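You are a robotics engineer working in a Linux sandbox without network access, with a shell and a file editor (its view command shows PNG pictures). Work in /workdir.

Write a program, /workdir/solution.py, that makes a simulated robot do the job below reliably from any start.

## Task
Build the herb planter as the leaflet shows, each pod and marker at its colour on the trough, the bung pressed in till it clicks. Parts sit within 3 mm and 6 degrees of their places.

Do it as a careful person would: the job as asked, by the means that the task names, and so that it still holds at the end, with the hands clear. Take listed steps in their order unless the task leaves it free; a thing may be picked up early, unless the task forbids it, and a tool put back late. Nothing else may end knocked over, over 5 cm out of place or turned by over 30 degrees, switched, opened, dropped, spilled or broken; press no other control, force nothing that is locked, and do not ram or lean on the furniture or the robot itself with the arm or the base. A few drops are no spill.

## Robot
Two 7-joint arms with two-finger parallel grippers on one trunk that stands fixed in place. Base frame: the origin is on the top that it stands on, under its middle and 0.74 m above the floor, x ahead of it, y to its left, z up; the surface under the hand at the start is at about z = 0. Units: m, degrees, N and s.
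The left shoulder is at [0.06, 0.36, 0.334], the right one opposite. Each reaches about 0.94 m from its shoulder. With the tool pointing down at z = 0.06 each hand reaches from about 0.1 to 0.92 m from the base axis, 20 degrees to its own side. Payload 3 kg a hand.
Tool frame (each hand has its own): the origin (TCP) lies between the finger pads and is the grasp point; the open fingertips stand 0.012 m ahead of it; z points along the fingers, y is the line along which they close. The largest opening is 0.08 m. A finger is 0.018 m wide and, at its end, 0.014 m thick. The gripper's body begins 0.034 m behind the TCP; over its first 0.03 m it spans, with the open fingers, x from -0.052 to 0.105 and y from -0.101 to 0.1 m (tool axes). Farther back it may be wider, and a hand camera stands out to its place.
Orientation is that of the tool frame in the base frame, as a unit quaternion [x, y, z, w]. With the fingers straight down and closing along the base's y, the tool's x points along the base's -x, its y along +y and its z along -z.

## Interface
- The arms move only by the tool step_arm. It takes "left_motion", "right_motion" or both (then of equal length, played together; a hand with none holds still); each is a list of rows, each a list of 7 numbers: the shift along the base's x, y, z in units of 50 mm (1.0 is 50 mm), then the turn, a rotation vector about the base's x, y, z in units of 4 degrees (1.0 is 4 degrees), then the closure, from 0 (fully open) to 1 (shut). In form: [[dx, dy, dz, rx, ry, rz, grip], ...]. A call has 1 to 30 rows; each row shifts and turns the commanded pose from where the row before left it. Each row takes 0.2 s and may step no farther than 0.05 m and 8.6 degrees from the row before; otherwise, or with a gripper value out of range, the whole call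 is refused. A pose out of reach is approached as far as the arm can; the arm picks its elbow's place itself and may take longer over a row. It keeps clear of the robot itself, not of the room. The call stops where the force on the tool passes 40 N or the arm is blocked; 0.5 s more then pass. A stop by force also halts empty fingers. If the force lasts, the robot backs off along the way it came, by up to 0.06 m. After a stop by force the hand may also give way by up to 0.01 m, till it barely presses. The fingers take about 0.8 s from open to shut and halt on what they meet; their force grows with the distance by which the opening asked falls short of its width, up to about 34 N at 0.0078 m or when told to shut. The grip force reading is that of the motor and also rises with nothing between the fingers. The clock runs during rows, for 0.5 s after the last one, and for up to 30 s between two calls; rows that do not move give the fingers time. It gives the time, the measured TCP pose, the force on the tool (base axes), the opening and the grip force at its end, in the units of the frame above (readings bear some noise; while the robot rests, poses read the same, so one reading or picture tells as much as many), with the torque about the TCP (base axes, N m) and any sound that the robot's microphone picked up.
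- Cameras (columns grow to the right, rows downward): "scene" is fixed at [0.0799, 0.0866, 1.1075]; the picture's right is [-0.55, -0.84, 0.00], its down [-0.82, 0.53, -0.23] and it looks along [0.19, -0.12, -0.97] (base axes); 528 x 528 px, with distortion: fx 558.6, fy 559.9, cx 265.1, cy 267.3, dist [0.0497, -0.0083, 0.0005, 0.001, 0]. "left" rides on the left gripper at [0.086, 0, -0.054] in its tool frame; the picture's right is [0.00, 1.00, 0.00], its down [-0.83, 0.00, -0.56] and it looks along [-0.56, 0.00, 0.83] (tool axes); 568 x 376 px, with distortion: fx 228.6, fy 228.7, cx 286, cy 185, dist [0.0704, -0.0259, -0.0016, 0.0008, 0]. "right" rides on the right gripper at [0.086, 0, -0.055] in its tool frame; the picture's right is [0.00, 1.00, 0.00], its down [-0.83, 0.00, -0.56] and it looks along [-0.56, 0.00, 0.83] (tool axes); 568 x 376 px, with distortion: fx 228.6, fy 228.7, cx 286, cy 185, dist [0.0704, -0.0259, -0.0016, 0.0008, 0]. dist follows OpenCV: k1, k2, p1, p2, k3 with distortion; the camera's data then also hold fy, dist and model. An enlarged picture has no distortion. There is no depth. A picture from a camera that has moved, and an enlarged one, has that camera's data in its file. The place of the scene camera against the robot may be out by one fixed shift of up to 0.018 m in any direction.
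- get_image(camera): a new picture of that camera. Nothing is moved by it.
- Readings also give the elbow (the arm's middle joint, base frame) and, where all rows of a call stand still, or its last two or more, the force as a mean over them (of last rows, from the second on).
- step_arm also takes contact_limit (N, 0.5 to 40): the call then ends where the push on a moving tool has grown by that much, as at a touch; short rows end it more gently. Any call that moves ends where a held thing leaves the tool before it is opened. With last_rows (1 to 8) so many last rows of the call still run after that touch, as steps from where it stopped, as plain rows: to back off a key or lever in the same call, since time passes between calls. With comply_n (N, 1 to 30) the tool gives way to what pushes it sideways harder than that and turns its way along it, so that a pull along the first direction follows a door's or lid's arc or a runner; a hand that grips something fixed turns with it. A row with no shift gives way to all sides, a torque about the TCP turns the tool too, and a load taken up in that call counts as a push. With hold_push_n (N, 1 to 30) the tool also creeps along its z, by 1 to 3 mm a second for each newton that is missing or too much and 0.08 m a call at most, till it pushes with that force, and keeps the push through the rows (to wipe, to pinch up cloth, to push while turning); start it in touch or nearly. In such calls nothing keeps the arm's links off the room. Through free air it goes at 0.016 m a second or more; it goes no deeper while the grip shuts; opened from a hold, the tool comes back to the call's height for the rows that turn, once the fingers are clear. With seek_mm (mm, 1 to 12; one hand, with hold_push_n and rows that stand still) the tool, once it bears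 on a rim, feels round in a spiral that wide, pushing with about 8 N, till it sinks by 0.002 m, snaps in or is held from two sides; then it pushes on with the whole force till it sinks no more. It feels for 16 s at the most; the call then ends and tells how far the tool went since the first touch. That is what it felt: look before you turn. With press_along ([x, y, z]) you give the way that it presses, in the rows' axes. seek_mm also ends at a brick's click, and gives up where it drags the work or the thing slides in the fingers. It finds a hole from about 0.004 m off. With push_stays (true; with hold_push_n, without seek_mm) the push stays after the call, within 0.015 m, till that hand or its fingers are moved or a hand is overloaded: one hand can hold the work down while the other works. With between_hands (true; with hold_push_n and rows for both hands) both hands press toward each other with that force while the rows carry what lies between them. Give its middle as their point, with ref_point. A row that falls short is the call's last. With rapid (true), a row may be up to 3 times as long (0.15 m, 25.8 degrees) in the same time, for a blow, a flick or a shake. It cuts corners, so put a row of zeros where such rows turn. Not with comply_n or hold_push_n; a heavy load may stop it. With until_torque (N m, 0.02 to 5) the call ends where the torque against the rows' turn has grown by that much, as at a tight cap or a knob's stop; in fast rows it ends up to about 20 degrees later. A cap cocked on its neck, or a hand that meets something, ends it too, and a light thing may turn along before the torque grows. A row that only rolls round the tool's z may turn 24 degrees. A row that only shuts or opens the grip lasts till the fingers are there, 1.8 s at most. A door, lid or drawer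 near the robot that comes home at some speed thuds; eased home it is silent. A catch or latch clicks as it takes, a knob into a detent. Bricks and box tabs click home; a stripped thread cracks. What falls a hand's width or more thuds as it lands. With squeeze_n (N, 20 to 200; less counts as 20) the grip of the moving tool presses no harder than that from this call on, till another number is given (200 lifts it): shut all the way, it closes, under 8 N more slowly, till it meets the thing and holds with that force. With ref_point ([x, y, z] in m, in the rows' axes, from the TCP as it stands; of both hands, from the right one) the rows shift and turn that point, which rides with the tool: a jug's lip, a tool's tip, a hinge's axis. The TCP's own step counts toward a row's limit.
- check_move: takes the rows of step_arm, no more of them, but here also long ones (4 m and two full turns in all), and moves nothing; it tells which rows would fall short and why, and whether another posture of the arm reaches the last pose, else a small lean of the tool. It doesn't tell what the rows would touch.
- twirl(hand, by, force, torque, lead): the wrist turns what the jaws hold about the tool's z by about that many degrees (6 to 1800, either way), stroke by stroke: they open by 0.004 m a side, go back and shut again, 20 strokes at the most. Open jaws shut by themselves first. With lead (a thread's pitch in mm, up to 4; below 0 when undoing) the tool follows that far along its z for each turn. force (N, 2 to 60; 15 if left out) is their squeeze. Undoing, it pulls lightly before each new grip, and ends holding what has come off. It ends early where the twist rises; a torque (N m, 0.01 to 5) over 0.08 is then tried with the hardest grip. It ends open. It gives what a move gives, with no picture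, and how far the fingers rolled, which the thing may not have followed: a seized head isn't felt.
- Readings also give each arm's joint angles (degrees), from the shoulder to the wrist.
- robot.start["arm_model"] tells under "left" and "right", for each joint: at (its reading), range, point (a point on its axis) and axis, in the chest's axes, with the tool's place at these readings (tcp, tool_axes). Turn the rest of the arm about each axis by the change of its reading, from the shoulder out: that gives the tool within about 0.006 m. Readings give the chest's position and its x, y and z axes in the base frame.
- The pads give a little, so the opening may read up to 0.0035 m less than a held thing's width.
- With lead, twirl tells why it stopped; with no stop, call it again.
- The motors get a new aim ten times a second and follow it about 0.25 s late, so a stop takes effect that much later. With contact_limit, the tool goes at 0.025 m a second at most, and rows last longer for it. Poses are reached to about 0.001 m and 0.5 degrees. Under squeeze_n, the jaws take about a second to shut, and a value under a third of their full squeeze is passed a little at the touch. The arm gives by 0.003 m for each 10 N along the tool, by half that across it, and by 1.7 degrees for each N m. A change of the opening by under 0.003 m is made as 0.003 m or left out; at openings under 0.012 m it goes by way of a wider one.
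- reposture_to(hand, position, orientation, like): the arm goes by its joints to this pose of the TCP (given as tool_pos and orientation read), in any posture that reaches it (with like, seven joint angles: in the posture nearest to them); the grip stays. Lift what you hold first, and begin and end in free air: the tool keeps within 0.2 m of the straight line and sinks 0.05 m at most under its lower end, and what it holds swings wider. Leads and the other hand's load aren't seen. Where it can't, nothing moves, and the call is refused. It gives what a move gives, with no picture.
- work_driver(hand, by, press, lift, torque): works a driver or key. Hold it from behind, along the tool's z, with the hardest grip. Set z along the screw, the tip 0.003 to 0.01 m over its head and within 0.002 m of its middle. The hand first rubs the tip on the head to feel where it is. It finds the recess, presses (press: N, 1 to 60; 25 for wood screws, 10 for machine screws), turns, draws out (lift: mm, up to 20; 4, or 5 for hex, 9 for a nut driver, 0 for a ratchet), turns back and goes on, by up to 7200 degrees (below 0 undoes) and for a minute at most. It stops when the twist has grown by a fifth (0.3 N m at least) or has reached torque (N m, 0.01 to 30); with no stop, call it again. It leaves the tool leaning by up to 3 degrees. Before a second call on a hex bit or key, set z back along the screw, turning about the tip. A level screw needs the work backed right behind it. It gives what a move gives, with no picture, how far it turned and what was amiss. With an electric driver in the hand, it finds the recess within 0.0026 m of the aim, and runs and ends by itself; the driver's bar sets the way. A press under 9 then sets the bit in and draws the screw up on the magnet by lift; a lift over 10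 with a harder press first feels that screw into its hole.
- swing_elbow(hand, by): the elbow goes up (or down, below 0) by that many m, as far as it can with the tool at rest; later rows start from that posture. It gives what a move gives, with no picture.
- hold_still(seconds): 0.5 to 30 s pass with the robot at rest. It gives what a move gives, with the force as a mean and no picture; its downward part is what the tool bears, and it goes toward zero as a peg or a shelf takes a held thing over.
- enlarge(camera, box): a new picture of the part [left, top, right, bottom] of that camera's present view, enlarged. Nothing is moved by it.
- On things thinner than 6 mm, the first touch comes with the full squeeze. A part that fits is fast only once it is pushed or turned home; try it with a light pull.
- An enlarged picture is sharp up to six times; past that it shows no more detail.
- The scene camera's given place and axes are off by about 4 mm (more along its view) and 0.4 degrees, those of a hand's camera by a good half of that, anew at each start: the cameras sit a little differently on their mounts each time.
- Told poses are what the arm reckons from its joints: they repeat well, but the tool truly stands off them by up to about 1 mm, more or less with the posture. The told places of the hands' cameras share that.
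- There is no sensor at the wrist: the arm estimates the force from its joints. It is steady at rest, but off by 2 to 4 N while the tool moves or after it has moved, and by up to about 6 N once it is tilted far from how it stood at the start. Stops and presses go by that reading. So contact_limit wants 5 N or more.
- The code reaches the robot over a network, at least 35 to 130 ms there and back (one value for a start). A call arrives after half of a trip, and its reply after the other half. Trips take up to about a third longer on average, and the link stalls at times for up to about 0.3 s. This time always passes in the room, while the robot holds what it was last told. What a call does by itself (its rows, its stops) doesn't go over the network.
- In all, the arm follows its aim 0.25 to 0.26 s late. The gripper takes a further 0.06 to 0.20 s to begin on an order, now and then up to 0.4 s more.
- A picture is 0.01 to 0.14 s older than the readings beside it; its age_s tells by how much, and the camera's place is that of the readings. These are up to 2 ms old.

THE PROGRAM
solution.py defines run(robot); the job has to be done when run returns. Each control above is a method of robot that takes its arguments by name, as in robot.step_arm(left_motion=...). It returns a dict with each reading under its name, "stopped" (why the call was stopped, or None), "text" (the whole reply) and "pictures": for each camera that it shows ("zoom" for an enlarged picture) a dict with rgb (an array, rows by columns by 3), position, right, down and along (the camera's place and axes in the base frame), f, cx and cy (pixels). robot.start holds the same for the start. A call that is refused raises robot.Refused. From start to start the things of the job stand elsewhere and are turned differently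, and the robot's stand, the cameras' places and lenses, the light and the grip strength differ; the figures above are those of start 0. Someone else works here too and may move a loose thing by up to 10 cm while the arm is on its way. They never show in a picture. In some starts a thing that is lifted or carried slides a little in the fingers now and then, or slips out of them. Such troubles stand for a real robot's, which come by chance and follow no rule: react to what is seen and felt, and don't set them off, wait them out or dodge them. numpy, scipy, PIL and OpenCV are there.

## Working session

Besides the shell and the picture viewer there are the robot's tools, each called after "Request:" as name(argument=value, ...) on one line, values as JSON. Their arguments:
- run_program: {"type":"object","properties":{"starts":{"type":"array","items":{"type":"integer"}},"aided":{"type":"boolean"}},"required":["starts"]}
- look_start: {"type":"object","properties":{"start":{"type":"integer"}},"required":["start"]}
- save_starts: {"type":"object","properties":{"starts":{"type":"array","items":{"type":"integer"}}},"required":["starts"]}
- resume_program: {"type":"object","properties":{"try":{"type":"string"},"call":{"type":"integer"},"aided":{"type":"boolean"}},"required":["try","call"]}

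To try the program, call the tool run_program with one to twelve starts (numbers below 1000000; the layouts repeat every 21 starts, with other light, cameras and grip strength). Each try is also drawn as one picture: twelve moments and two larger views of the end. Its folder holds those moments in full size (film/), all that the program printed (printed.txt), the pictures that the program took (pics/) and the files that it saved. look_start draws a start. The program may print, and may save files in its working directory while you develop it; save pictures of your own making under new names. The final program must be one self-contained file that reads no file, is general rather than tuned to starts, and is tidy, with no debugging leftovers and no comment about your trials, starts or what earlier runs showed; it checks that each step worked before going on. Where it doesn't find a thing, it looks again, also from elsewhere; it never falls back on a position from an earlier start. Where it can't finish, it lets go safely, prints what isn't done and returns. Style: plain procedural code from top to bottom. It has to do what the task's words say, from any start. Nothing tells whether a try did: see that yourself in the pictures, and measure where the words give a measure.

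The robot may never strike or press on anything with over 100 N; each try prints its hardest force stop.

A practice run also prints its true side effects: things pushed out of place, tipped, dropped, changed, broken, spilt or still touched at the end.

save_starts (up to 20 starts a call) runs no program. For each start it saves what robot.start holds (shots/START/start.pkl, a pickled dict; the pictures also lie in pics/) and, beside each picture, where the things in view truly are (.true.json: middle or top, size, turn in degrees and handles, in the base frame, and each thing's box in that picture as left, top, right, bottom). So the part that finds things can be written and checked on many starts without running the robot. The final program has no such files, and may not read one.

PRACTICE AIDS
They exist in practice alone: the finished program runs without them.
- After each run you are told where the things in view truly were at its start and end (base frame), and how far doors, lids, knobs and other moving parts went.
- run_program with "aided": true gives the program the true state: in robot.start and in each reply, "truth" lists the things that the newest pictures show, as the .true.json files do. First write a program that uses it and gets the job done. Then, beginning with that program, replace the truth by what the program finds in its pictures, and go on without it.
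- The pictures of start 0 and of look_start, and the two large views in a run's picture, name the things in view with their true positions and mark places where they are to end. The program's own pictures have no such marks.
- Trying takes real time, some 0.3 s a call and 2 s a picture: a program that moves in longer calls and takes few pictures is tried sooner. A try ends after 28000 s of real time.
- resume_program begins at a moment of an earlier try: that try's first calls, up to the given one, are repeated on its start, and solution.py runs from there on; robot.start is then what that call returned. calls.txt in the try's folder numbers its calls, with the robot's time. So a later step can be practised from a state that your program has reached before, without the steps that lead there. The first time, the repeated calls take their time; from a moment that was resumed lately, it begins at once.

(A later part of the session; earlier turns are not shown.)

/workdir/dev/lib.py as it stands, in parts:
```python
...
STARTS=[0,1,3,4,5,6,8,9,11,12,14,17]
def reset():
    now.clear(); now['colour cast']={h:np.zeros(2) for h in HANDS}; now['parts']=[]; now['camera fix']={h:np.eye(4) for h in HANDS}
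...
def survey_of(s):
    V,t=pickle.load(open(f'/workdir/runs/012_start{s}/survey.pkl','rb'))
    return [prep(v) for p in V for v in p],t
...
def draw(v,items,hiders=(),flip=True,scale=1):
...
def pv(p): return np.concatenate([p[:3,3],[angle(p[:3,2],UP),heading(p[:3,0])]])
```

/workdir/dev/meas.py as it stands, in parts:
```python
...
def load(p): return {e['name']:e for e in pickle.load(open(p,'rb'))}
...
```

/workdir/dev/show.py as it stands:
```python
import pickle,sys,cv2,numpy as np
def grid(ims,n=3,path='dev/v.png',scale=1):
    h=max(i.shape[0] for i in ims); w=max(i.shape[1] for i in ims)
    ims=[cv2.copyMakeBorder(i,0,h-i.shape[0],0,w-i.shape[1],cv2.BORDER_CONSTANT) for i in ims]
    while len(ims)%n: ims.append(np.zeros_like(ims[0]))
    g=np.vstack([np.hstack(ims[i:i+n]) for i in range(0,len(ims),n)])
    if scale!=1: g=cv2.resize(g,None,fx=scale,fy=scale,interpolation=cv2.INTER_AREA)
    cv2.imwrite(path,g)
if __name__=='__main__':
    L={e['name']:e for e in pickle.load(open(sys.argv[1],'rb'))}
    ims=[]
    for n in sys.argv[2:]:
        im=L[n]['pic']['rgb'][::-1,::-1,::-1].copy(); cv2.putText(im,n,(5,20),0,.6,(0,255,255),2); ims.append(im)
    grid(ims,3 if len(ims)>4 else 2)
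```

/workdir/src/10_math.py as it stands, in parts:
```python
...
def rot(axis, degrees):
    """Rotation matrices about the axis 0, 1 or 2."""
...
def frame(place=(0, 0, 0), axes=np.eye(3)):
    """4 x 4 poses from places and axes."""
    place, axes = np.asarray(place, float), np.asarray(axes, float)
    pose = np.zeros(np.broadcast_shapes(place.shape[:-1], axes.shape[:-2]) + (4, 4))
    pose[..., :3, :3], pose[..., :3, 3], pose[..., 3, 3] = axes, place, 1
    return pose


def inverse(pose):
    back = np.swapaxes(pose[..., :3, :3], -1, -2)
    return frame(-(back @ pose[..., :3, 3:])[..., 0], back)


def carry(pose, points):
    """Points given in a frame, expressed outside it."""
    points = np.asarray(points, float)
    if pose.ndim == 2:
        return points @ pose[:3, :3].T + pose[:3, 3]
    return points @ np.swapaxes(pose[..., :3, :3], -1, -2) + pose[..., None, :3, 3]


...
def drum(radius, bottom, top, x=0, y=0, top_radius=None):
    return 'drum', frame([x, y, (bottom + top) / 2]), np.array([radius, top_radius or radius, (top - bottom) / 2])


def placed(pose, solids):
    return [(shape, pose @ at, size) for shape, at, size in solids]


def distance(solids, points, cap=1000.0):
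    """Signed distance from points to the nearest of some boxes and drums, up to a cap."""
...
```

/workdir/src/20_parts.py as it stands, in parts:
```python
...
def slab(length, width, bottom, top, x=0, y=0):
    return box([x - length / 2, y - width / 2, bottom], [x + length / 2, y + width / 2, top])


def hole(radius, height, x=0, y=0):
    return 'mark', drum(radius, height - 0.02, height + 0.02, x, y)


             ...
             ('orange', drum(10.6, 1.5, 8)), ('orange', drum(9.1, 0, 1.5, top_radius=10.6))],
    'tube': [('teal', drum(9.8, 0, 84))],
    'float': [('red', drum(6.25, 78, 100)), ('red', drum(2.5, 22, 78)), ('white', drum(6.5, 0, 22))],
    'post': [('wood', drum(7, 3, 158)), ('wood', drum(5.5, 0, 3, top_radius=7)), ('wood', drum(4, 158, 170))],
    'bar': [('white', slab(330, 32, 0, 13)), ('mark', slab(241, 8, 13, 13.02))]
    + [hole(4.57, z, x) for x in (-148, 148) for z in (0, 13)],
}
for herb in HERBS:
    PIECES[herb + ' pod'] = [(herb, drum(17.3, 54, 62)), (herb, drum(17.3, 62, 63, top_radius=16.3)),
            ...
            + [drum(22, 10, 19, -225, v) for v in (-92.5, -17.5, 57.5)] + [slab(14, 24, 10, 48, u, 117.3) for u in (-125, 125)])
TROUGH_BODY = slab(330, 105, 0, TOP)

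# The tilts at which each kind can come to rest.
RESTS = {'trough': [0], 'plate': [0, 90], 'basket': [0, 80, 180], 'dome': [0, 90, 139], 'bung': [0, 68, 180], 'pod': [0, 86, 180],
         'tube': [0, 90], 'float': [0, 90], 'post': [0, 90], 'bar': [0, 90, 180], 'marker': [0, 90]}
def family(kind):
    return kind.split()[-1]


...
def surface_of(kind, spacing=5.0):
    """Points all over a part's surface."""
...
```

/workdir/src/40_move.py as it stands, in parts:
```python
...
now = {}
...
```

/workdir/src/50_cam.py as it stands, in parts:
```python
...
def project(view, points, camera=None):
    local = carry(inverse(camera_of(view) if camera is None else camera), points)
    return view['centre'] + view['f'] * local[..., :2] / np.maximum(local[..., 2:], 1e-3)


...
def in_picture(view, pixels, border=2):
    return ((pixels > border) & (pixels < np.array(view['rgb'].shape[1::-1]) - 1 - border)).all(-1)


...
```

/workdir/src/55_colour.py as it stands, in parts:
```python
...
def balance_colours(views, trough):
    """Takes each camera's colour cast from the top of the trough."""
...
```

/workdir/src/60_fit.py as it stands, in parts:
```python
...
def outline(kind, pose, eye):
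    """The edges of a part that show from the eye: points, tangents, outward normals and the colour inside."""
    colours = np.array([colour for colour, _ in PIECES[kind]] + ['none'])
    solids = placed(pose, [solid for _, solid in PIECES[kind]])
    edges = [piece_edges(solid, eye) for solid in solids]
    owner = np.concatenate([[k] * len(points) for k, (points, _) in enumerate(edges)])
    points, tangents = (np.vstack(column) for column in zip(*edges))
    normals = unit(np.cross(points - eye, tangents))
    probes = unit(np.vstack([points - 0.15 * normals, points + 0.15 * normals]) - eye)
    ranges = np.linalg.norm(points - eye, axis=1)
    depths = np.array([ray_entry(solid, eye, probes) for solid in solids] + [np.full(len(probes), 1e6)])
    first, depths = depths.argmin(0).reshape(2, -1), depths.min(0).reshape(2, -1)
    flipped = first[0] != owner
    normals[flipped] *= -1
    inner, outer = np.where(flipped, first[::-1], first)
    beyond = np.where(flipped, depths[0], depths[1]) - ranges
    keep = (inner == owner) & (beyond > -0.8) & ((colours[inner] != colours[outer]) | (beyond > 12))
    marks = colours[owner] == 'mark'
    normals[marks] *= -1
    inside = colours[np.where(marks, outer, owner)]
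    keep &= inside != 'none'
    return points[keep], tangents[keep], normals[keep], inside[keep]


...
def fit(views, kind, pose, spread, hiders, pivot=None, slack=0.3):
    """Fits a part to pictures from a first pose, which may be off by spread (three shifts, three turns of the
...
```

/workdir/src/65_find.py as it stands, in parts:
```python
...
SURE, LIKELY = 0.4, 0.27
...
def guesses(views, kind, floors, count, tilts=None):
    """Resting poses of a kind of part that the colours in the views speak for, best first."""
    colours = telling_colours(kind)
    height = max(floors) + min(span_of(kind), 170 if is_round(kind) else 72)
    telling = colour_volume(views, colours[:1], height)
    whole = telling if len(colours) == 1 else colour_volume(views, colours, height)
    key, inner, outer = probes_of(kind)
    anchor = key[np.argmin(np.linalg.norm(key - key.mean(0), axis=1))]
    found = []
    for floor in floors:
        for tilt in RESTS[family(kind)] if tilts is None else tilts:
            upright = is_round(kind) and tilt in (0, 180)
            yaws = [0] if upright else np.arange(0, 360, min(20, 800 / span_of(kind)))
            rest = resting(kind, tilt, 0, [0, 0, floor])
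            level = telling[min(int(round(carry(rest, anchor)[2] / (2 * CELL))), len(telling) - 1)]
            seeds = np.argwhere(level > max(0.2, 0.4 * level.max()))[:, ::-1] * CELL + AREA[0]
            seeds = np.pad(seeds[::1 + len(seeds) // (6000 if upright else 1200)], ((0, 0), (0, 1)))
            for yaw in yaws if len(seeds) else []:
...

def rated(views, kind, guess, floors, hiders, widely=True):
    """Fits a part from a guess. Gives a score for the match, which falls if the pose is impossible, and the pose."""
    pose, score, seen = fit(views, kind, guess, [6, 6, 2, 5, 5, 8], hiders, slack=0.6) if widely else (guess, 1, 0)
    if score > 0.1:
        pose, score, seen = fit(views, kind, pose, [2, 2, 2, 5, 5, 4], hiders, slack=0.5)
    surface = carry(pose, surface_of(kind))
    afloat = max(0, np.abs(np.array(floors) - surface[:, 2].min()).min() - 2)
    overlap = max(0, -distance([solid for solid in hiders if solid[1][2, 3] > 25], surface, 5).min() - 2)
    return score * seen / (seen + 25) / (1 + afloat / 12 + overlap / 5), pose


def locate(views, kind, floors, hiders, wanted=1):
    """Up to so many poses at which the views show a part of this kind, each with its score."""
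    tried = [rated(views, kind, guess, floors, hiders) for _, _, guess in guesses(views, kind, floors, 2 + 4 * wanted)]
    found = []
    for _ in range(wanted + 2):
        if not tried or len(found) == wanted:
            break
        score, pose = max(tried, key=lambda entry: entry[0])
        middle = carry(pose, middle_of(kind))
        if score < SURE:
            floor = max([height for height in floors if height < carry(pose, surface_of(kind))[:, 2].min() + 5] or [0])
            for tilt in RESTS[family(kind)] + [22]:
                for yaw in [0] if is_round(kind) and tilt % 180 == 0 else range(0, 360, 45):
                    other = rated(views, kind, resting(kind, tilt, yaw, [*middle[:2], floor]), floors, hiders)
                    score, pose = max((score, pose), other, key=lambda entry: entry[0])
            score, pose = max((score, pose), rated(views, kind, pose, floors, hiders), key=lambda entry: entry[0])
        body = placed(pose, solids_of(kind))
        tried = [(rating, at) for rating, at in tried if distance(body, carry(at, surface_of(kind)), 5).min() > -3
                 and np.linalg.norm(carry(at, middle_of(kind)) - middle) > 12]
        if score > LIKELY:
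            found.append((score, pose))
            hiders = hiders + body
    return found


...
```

View /workdir/dev/v.png

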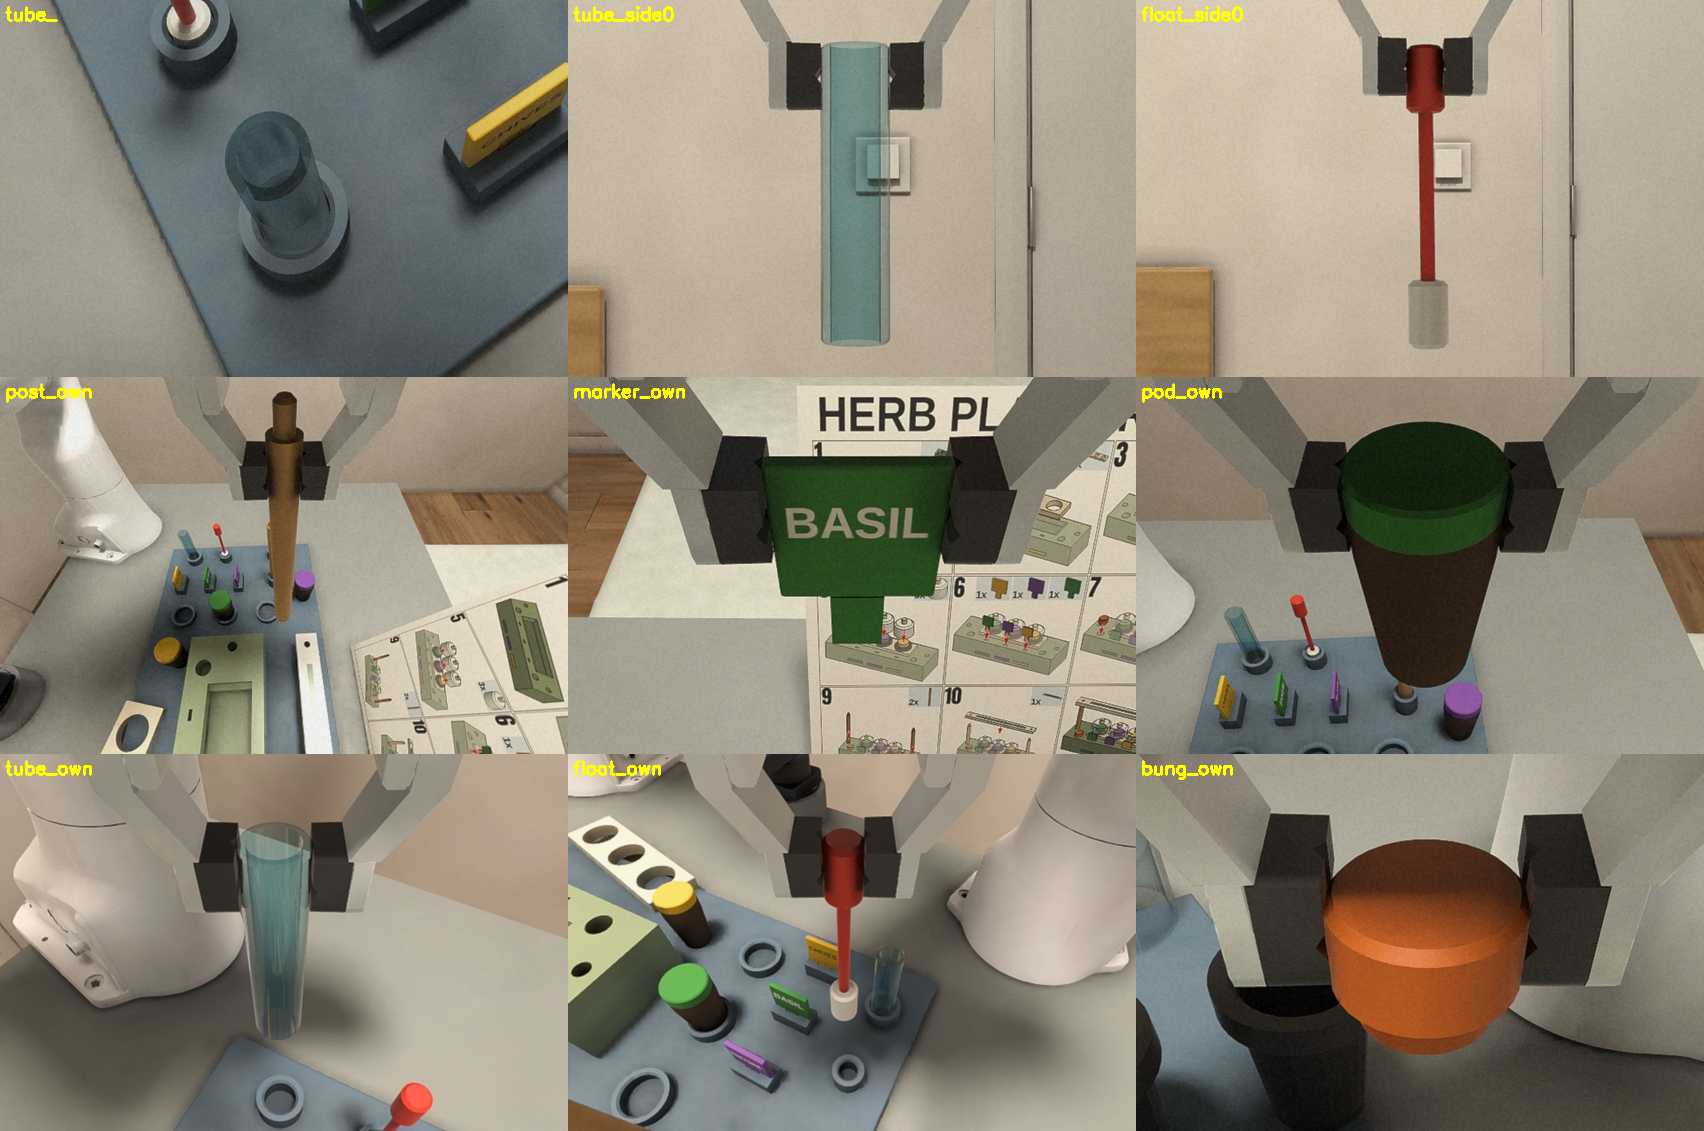

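```bash
cd /workdir && cat > dev/f6.py <<'E'
exec(open('/workdir/dev/lib.py').read())
F=pickle.load(open('dev/fits.pkl','rb'))
PIECES['leaflet']=[('cream',slab(400,0.2,0,320))]
ims=[]
for s in STARTS:
    reset(); V,t=survey_of(s); T0=F[s][0]; now['camera fix']=F[s][1]; balance_colours(V,T0)
    hid=placed(T0,FIXTURES+[TROUGH_BODY,slab(330,32,49,62,0,117.3)])
    best=(0,)
    for u in (-50,0,50):
      for v in (190,230):
        p=T0@frame([u,v,0],rot(0,-20))
        for sp in ([18,12,.1,1.5,.1,3],[6,5,.1,1,.1,1]):
            p,sc,n=fit(V,'leaflet',p,sp,hid,frame(p[:3,3],T0[:3,:3]),1.5)
        best=max(best,(sc,p),key=lambda a:a[0])
    p=best[1]; print(s,round(best[0],2),pv(inverse(T0)@p),pv(p))
    if s in(0,5,9): ims+=[draw(V[i],[('leaflet',p)],hid) for i in (2,5,12)]
grid(ims,3)
E
python3 dev/f6.py
```

```text
0 0.27 [-48.6  196.85   0.    21.05  -2.08] [541.72 -23.72   0.02  21.1  -89.34]
1 0.23 [ 47.49 216.3    0.    19.96   4.51] [ 579.81 -147.31   -0.43   19.95  -83.67]
3 0.28 [ 25.9  191.07  -0.    20.12  -1.51] [552.3  -19.19   0.14  20.14 -90.2 ]
4 0.27 [ 32.04 215.8    0.    20.16   2.62] [ 523.5  -113.04    0.05   20.2   -87.21]
5 0.31 [ 28.97 203.3    0.    20.96  -3.24] [ 556.11 -127.03    0.07   20.99  -90.32]
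6 0.32 [ 10.81 205.12   0.    21.31  -3.95] [ 494.96 -174.81    0.4    21.27  -91.17]
8 0.24 [ 63.75 221.51   0.    19.94   3.45] [579.53 -92.27   0.74  19.97 -83.45]
9 0.24 [ 18.66 216.2    0.    19.81   5.5 ] [ 578.8  -192.14   -0.11   19.86  -83.72]
11 0.25 [ 17.64 197.04  -0.    20.76  -0.75] [ 549.64 -149.06   -0.     20.82  -88.63]
12 0.26 [ 92.7  194.3    0.    20.98   0.92] [ 502.89 -228.91   -0.64   20.96  -88.86]
14 0.27 [ -1.45 218.    -0.    20.43   4.56] [ 582.68 -119.74    1.     20.45  -84.82]
17 0.24 [-67.06 189.22  -0.01  21.16   3.86] [547.66 -86.6    0.04  21.23 -87.06]
```

View /workdir/dev/v.png

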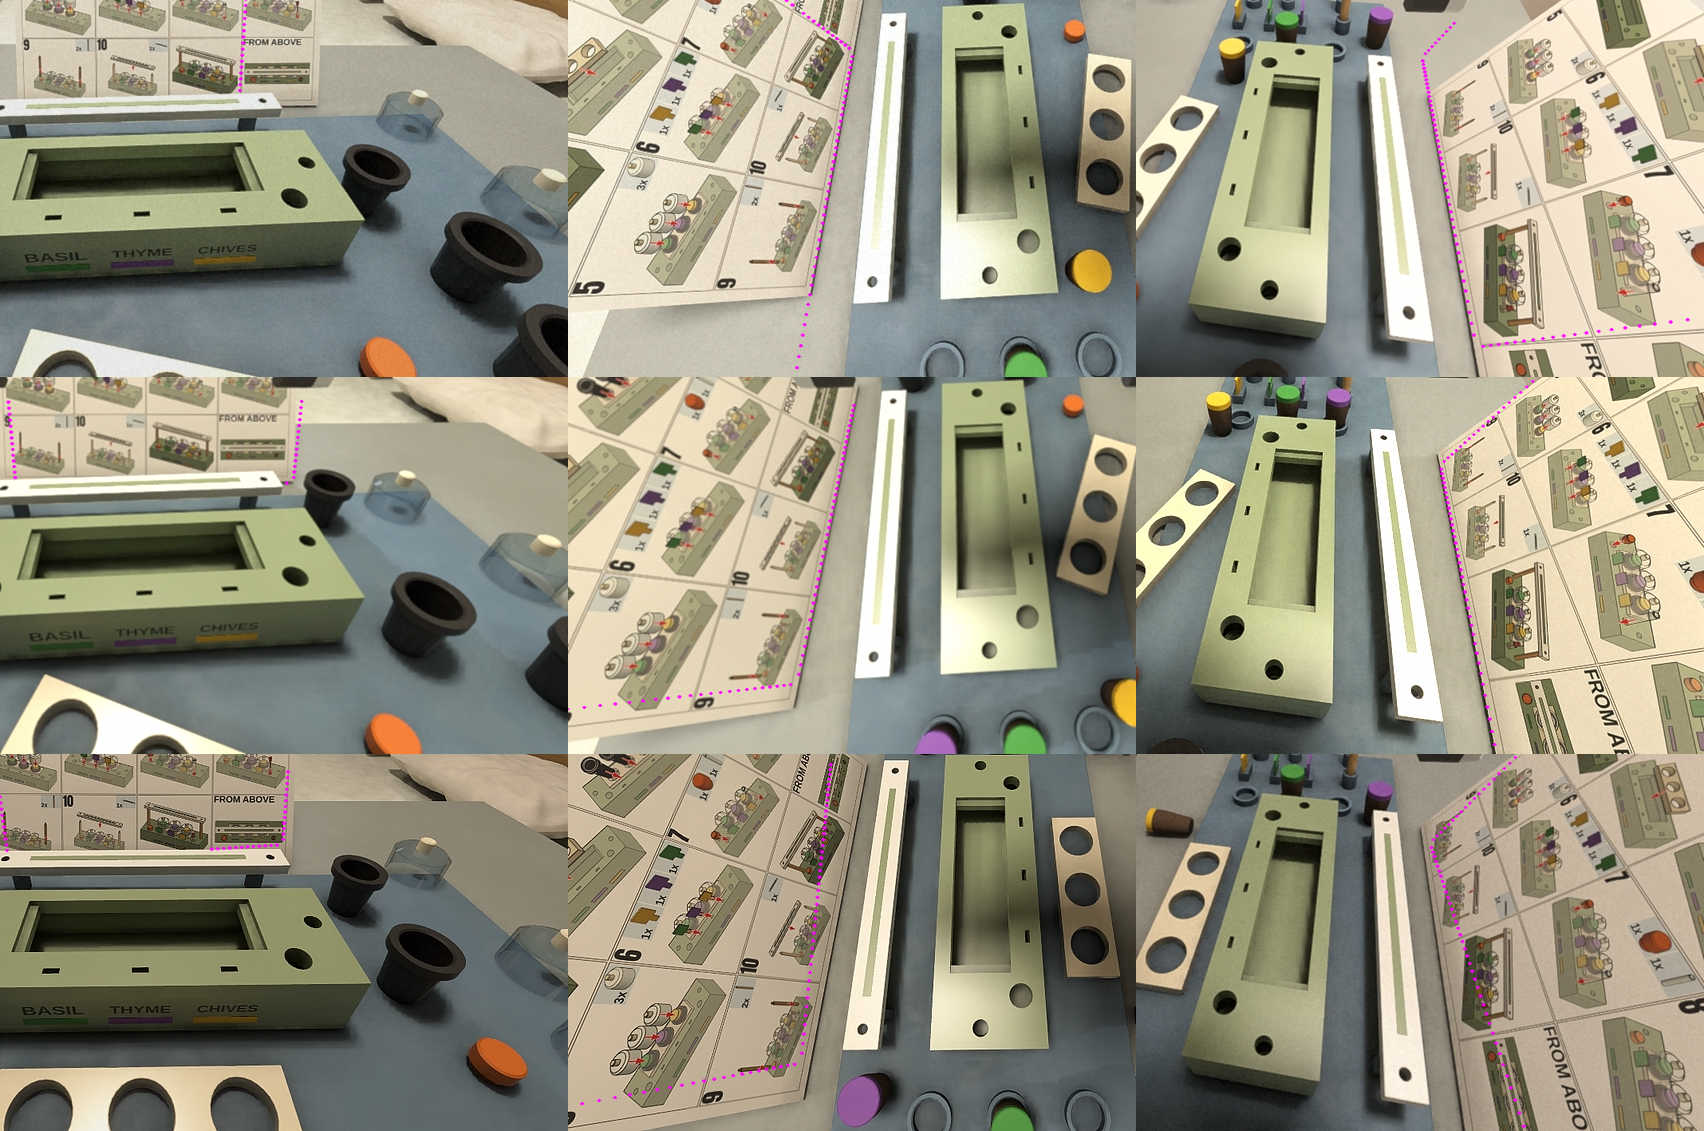

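```bash
cd /workdir && cat > dev/f7.py <<'E'
exec(open('/workdir/dev/lib.py').read())
from scipy.optimize import minimize
F=pickle.load(open('dev/fits.pkl','rb'))
def rect(v,P,u,w):
    X=carry(P,np.stack(np.broadcast_arrays(u[None],0,w[:,None]),-1).reshape(-1,3)); q=project(v,X).reshape(len(w),len(u),2).astype(np.float32)
    return cv2.remap(v['smooth'],q,None,cv2.INTER_LINEAR),in_picture(v,q)
ims=[]
for s in STARTS:
    reset(); V,t=survey_of(s); T0=F[s][0]; now['camera fix']=F[s][1]
    def P(x): return T0@frame([0,x[0],0],rot(2,x[1])@rot(0,-x[2]))
    def cost(x,b=3):
        u=np.arange(-140,140,2.);w=np.arange(20,160,2.); R=[]
        for i in (5,12,3,2):
            a,m=rect(V[i],P(x),u,w); a=np.log(a.mean(2)+8); a=cv2.GaussianBlur(a,(0,0),b/2)-cv2.GaussianBlur(a,(0,0),b*2); R.append(a*cv2.erode(np.uint8(m),np.ones((13,13))))
        return -sum((R[i]*R[j]).sum() for i in range(4) for j in range(i))
    x=min(([v,y,20] for v in range(170,240,4) for y in range(-6,7,2)),key=cost)
    x=minimize(lambda x:cost(x,1.2),x,method='Nelder-Mead',options=dict(initial_simplex=np.array(x)+np.vstack([np.zeros(3),np.diag([2,1,1])]),xatol=.05,fatol=.1)).x
    print(s,x,pv(P(x)))
    if s in(0,9,12):
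      for i in (5,12):
        a,m=rect(V[i],P(x),np.arange(-300,300,1.),np.arange(330,-20,-1.)); a=np.uint8(a)[:,:,::-1].copy()
        for k in range(0,600,50): cv2.line(a,(k,0),(k,350),(255,0,255)); 
        for k in range(30,350,50): cv2.line(a,(0,k),(600,k),(255,0,255))
        ims.append(a)
grid(ims,2)
E
python3 dev/f7.py
```

```text
0 [188.5   -2.12  30.07] [535.71 -72.66   0.01  30.12 -89.38]
1 [178.88  -1.92  29.7 ] [ 540.9  -101.03   -0.26   29.71  -90.11]
3 [189.58  -1.57  30.3 ] [550.22   6.67   0.21  30.32 -90.26]
4 [183.1   -4.16  29.77] [490.71 -81.09  -0.05  29.78 -93.99]
5 [198.7   -3.21  30.42] [550.04 -98.33   0.11  30.44 -90.29]
6 [202.46  -3.94  30.11] [ 491.78 -164.14    0.4    30.07  -91.16]
8 [186.05  -3.19  30.15] [540.67 -30.53   0.65  30.16 -90.09]
9 [178.65  -1.16  29.65] [ 541.   -174.     -0.16   29.68  -90.38]
11 [190.23  -0.71  30.33] [ 542.18 -131.69   -0.02   30.39  -88.59]
12 [190.34   0.81  30.25] [ 498.58 -136.23   -0.52   30.22  -88.97]
14 [181.34  -1.63  29.9 ] [ 546.04 -121.59    1.02   29.91  -91.  ]
17 [190.48   3.59  29.7 ] [ 547.84 -153.67    0.17   29.76  -87.33]
```

View /workdir/dev/v.png

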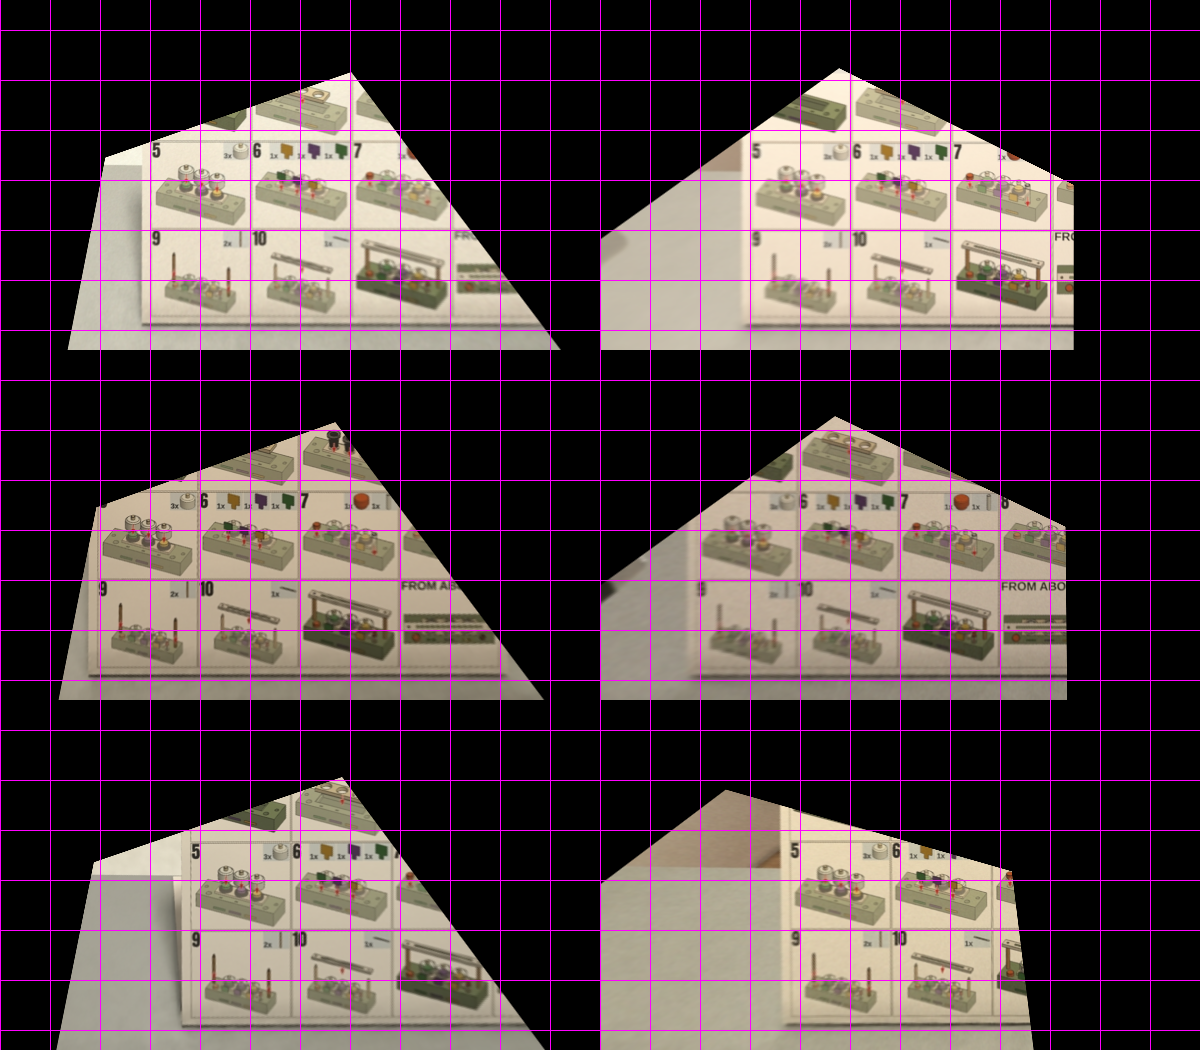

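```bash
cd /workdir && python3 - <<'E'
s=open('/workdir/src/20_parts.py').read()
s=s.replace("'tube': [('teal', drum(9.8, 0, 84))],","'tube': [('teal', drum(7, 2, 82)), ('clear', drum(9.8, 0, 84))],")
s=s.replace("""    + [hole(4.57, z, x) for x in (-148, 148) for z in (0, 13)],
""","""    + [hole(4.57, z, x) for x in (-148, 148) for z in (0, 13)],
    'leaflet': [('cream', slab(420, 0.2, 5, 315))],
""")
s=s.replace("""    'post': [('wood', drum(7, 3, 158)), ('wood', drum(5.5, 0, 3, top_radius=7)), ('wood', drum(4, 158, 170))],""","""    'post': [('wood', drum(7, 2, 158)), ('wood', drum(5.5, 0, 2, top_radius=7)), ('wood', drum(4, 158, 168.5)),
             ('wood', drum(4, 168.5, 170, top_radius=2.7))],""")
s=s.replace("'bung': [0, 68, 180]","'bung': [0, 68, 90, 180]")
s=s.replace('''TROUGH_BODY =''','''HOLDERS = {'post': [(-290, 72, 10), (-355, 72, 10)], 'float': [(-355, -28, 10)], 'tube': [(-355, -93, 10)],
           'marker': [(-290, v, 11) for v in (2, -53, -108)], 'bar': [(0, 117.3, 49)]}
TROUGH_BODY =''')
open('/workdir/src/20_parts.py','w').write(s)
s=open('/workdir/src/60_fit.py').read()
s=s.replace("""    first, depths = depths.argmin(0)""","""    depths[np.ix_(colours == 'clear', np.tile(colours[owner] != 'clear', 2))] = np.inf
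    first, depths = depths.argmin(0)""").replace("(beyond > 12)","(beyond > 4)")
open('/workdir/src/60_fit.py','w').write(s)
s=open('/workdir/src/65_find.py').read()
s=s.replace("""    found = []
    for _ in range(wanted + 2):""","""    for place in HOLDERS.get(family(kind), []):
        pose, score, seen = fit(views, kind, now['mat'] @ frame(place), [1, 1, 0.5, 0.3, 0.3, 0.5], hiders, slack=0.6)
        taken = distance(loose(hiders), carry(pose, surface_of(kind)), 5).min() < -1.5
        tried.append((0 if taken else 1.3 * score * seen / (seen + 25), pose))
    found = []
    for _ in range(wanted + 2):""")
s=s.replace("if score < SURE:","if score < SURE or (kind == 'bung' and score < 0.7):")
s=s.replace("[solid for solid in hiders if solid[1][2, 3] > 25]","loose(hiders)")
s=s.replace("def rated(","def loose(solids):\n    return [solid for solid in solids if solid[1][2, 3] > 20]\n\n\ndef rated(")
s+='''

def find_leaflet(views, hiders):
    """The pose of the leaflet, which leans back behind the mat."""
    best = (0, None)
    for u in range(-75, 100, 30):
        for v in (175, 195, 215):
            pose = now['mat'] @ frame([u, v, 0], rot(0, -30))
            for spread in ([10, 7, 0.1, 0.2, 0.1, 2.5], [3, 3, 0.1, 0.2, 0.1, 0.7]):
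                pose, score, _ = fit(views, 'leaflet', pose, spread, hiders, frame(pose[:3, 3], now['mat'][:3, :3]), 1.2)
            best = max(best, (score, pose), key=lambda entry: entry[0])
    return best
'''
open('/workdir/src/65_find.py','w').write(s)
s=open('/workdir/dev/f1.py').read()
s=s.replace("o=[]\n","o=[]; now['mat']=T0\n    sc,p=find_leaflet(V,hid); o.append('leaf %.2f %s'%(sc,pv(inverse(T0)@p)[[0,1,4]].round(1)))\n",1)
open('/workdir/dev/f1.py','w').write(s)
E
export OMP_NUM_THREADS=1 OPENBLAS_NUM_THREADS=1; (python3 dev/f1.py 0 1 3 4 5 6 > /tmp/a.txt 2>&1 &  python3 dev/f1.py 8 9 11 12 14 17 > /tmp/b.txt 2>&1; wait); cat /tmp/a.txt /tmp/b.txt; python3 - <<'E'
import pickle,numpy as np
for s in range(20):
    d=pickle.load(open(f'/workdir/shots/{s}/start.pkl','rb')); print(s,d['left_tool_pos'],d['right_tool_pos'],end=' | ' if s%2==0 else '\n')
E
```

```text
0 54 leaf 0.34 [ 51.3 188.3  -2.1] | pplat 0.65 | bbar 0.83 | ppost 0.94,0.83 | ffloa 0.78 | ttube 0.50 | gpod 0.54 | ppod 0.56 | ypod 0.57 | gmark 0.79 | pmark 0.67 | ymark 0.79 | bbung 0.63 | ddome 0.66,0.60,0.54 | bbask 0.55,0.43,0.55
1 56 leaf 0.30 [ 22.7 202.1  -0. ] | pplat 0.69 | bbar 0.86 | ppost 0.76,0.37 | ffloa 0.31 | ttube  MISSING | gpod 0.52 | ppod 0.55 | ypod 0.64 | gmark 0.74 | pmark 0.76 | ymark 0.76 | bbung 0.58 !t4[163, -114, 20] | ddome 0.58,0.57,0.44 | bbask 0.51,0.50,0.47
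3 58 leaf 0.26 [ 14.3 186.7  -1.5] | pplat 0.69 | bbar 0.87 | ppost 0.37,0.35 | ffloa 0.37 | ttube  MISSING | gpod 0.53 | ppod 0.61 | ypod 0.67 | gmark 0.82 | pmark 0.76 | ymark 0.77 | bbung 0.70 !t173[164, -199, 10] | ddome 0.61,0.57,0.46 | bbask 0.51,0.51,0.48
4 43 leaf 0.36 [ 31.6 181.9  -4. ] | pplat 0.70 | bbar 0.88 | ppost 0.96,0.92 | ffloa 0.83 | ttube 0.56 | gpod 0.56 | ppod 0.60 | ypod 0.67 | gmark 0.82 | pmark 0.85 | ymark 0.84 | bbung 0.73 !t173[170, -190, 11] | ddome 0.62,0.54,0.53 | bbask 0.53,0.46,0.40
5 49 leaf 0.40 [ 17.3 198.9  -3.1] | pplat 0.68 | bbar 0.77 | ppost 0.83,0.69 | ffloa 0.66 | ttube 0.39 | gpod 0.51 | ppod 0.47 | ypod 0.64 | gmark 0.75 | pmark 0.69 | ymark 0.80 | bbung 0.60 !t4[157, -127, 20] | ddome 0.61,0.55,0.45 | bbask 0.57,0.44,0.43
6 49 leaf 0.34 [ 18.7 200.1  -3.9] | pplat 0.64 | bbar 0.72 | ppost 0.80,0.72 | ffloa 0.70 | ttube 0.39 | gpod 0.49 | ppod 0.50 | ypod 0.60 | gmark 0.72 | pmark 0.75 | ymark 0.76 | bbung 0.61 !t4[73, -129, 20] | ddome 0.62 !t0[368, 106, 36] d113 t0,0.56,0.53 !t1[385, -88, 35] d102 t0 | bbask 0.58,0.51,0.41
8 53 leaf 0.31 [ 50.2 181.7  -3.3] | pplat 0.67 | bbar 0.75 | ppost 0.87,0.82 | ffloa 0.73 | ttube 0.43 | gpod 0.51 | ppod 0.55 | ypod 0.62 | gmark 0.77 | pmark 0.68 | ymark 0.68 | bbung 0.58 !t86[164, -180, 13] | ddome 0.61,0.61,0.44 | bbask 0.51,0.45,0.44
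9 51 leaf 0.29 [-15.1 176.1  -0.9] | pplat 0.68 | bbar 0.89 | ppost 0.95,0.83 | ffloa 0.82 | ttube 0.59 | gpod 0.51 | ppod 0.54 | ypod 0.63 | gmark 0.83 | pmark 0.84 | ymark 0.74 | bbung 0.65 | ddome 0.64,0.61,0.55 | bbask 0.54,0.51,0.49
11 52 leaf 0.29 [ 15.6 192.1  -0.7] | pplat 0.69 | bbar 0.90 | ppost 0.85,0.75 | ffloa 0.73 | ttube 0.44 | gpod 0.51 | ppod 0.56 | ypod 0.64 | gmark 0.75 | pmark 0.72 | ymark 0.82 | bbung 0.54 | ddome 0.67,0.55,0.54 | bbask 0.52,0.45,0.52
12 49 leaf 0.29 [ 91.  193.2   1. ] | pplat 0.68 | bbar 0.85 | ppost 0.93,0.84 | ffloa 0.82 | ttube 0.51 | gpod 0.61 | ppod 0.57 | ypod 0.58 | gmark 0.86 | pmark 0.80 | ymark 0.82 | bbung 0.58 | ddome 0.55,0.50,0.48 | bbask 0.51,0.49,0.41
14 53 leaf 0.34 [  1.6 179.2  -1.7] | pplat 0.64 | bbar 0.81 | ppost 0.94,0.82 | ffloa 0.83 | ttube 0.52 | gpod 0.52 | ppod 0.52 | ypod 0.58 | gmark 0.78 | pmark 0.80 | ymark 0.77 | bbung 0.59 | ddome 0.64,0.60,0.43 | bbask 0.54,0.53,0.51
17 63 leaf 0.24 [-81.2 202.    0.6] | pplat 0.58 | bbar 0.78 | ppost 0.85,0.77 | ffloa 0.72 | ttube 0.42 | gpod 0.49 | ppod 0.46 | ypod 0.58 | gmark 0.74 | pmark 0.79 | ymark 0.73 | bbung 0.44 !t61[140, -162, 15] | ddome 0.47,0.37,0.36 | bbask 0.44,0.41,0.37
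0 [0.5618, 0.3309, 0.2854] [0.5327, -0.0624, 0.3667] | 1 [0.5558, 0.2507, 0.3403] [0.4968, -0.1751, 0.2761]
2 [0.555, 0.3219, 0.3634] [0.539, -0.1721, 0.2777] | 3 [0.4842, 0.4646, 0.2774] [0.57, -0.0077, 0.3308]
4 [0.4915, 0.403, 0.3423] [0.6944, -0.3597, 0.342] | 5 [0.4858, 0.321, 0.2845] [0.5927, -0.2047, 0.3058]
6 [0.5353, 0.1778, 0.3518] [0.6944, -0.3596, 0.2407] | 7 [0.4914, 0.2481, 0.3145] [0.5478, -0.1831, 0.3596]
8 [0.4564, 0.3251, 0.3131] [0.5451, -0.1059, 0.3632] | 9 [0.5556, 0.199, 0.2906] [0.6945, -0.36, 0.2901]
10 [0.54, 0.2455, 0.3169] [0.5516, -0.1311, 0.3038] | 11 [0.5844, 0.3068, 0.357] [0.6942, -0.3604, 0.357]
12 [0.4941, 0.2786, 0.3417] [0.6531, -0.2319, 0.3047] | 13 [0.4933, 0.2875, 0.3743] [0.4944, -0.2042, 0.3773]
14 [0.6068, 0.2655, 0.2782] [0.6696, -0.1355, 0.3859] | 15 [0.5359, 0.2706, 0.3653] [0.5074, -0.2259, 0.3199]
16 [0.5126, 0.2036, 0.373] [0.606, -0.2386, 0.3404] | 17 [0.4812, 0.2358, 0.3318] [0.5967, -0.2194, 0.3231]
18 [0.5382, 0.4449, 0.333] [0.678, -0.1391, 0.3283] | 19 [0.5129, 0.2805, 0.2842] [0.6552, -0.1915, 0.3446]
```

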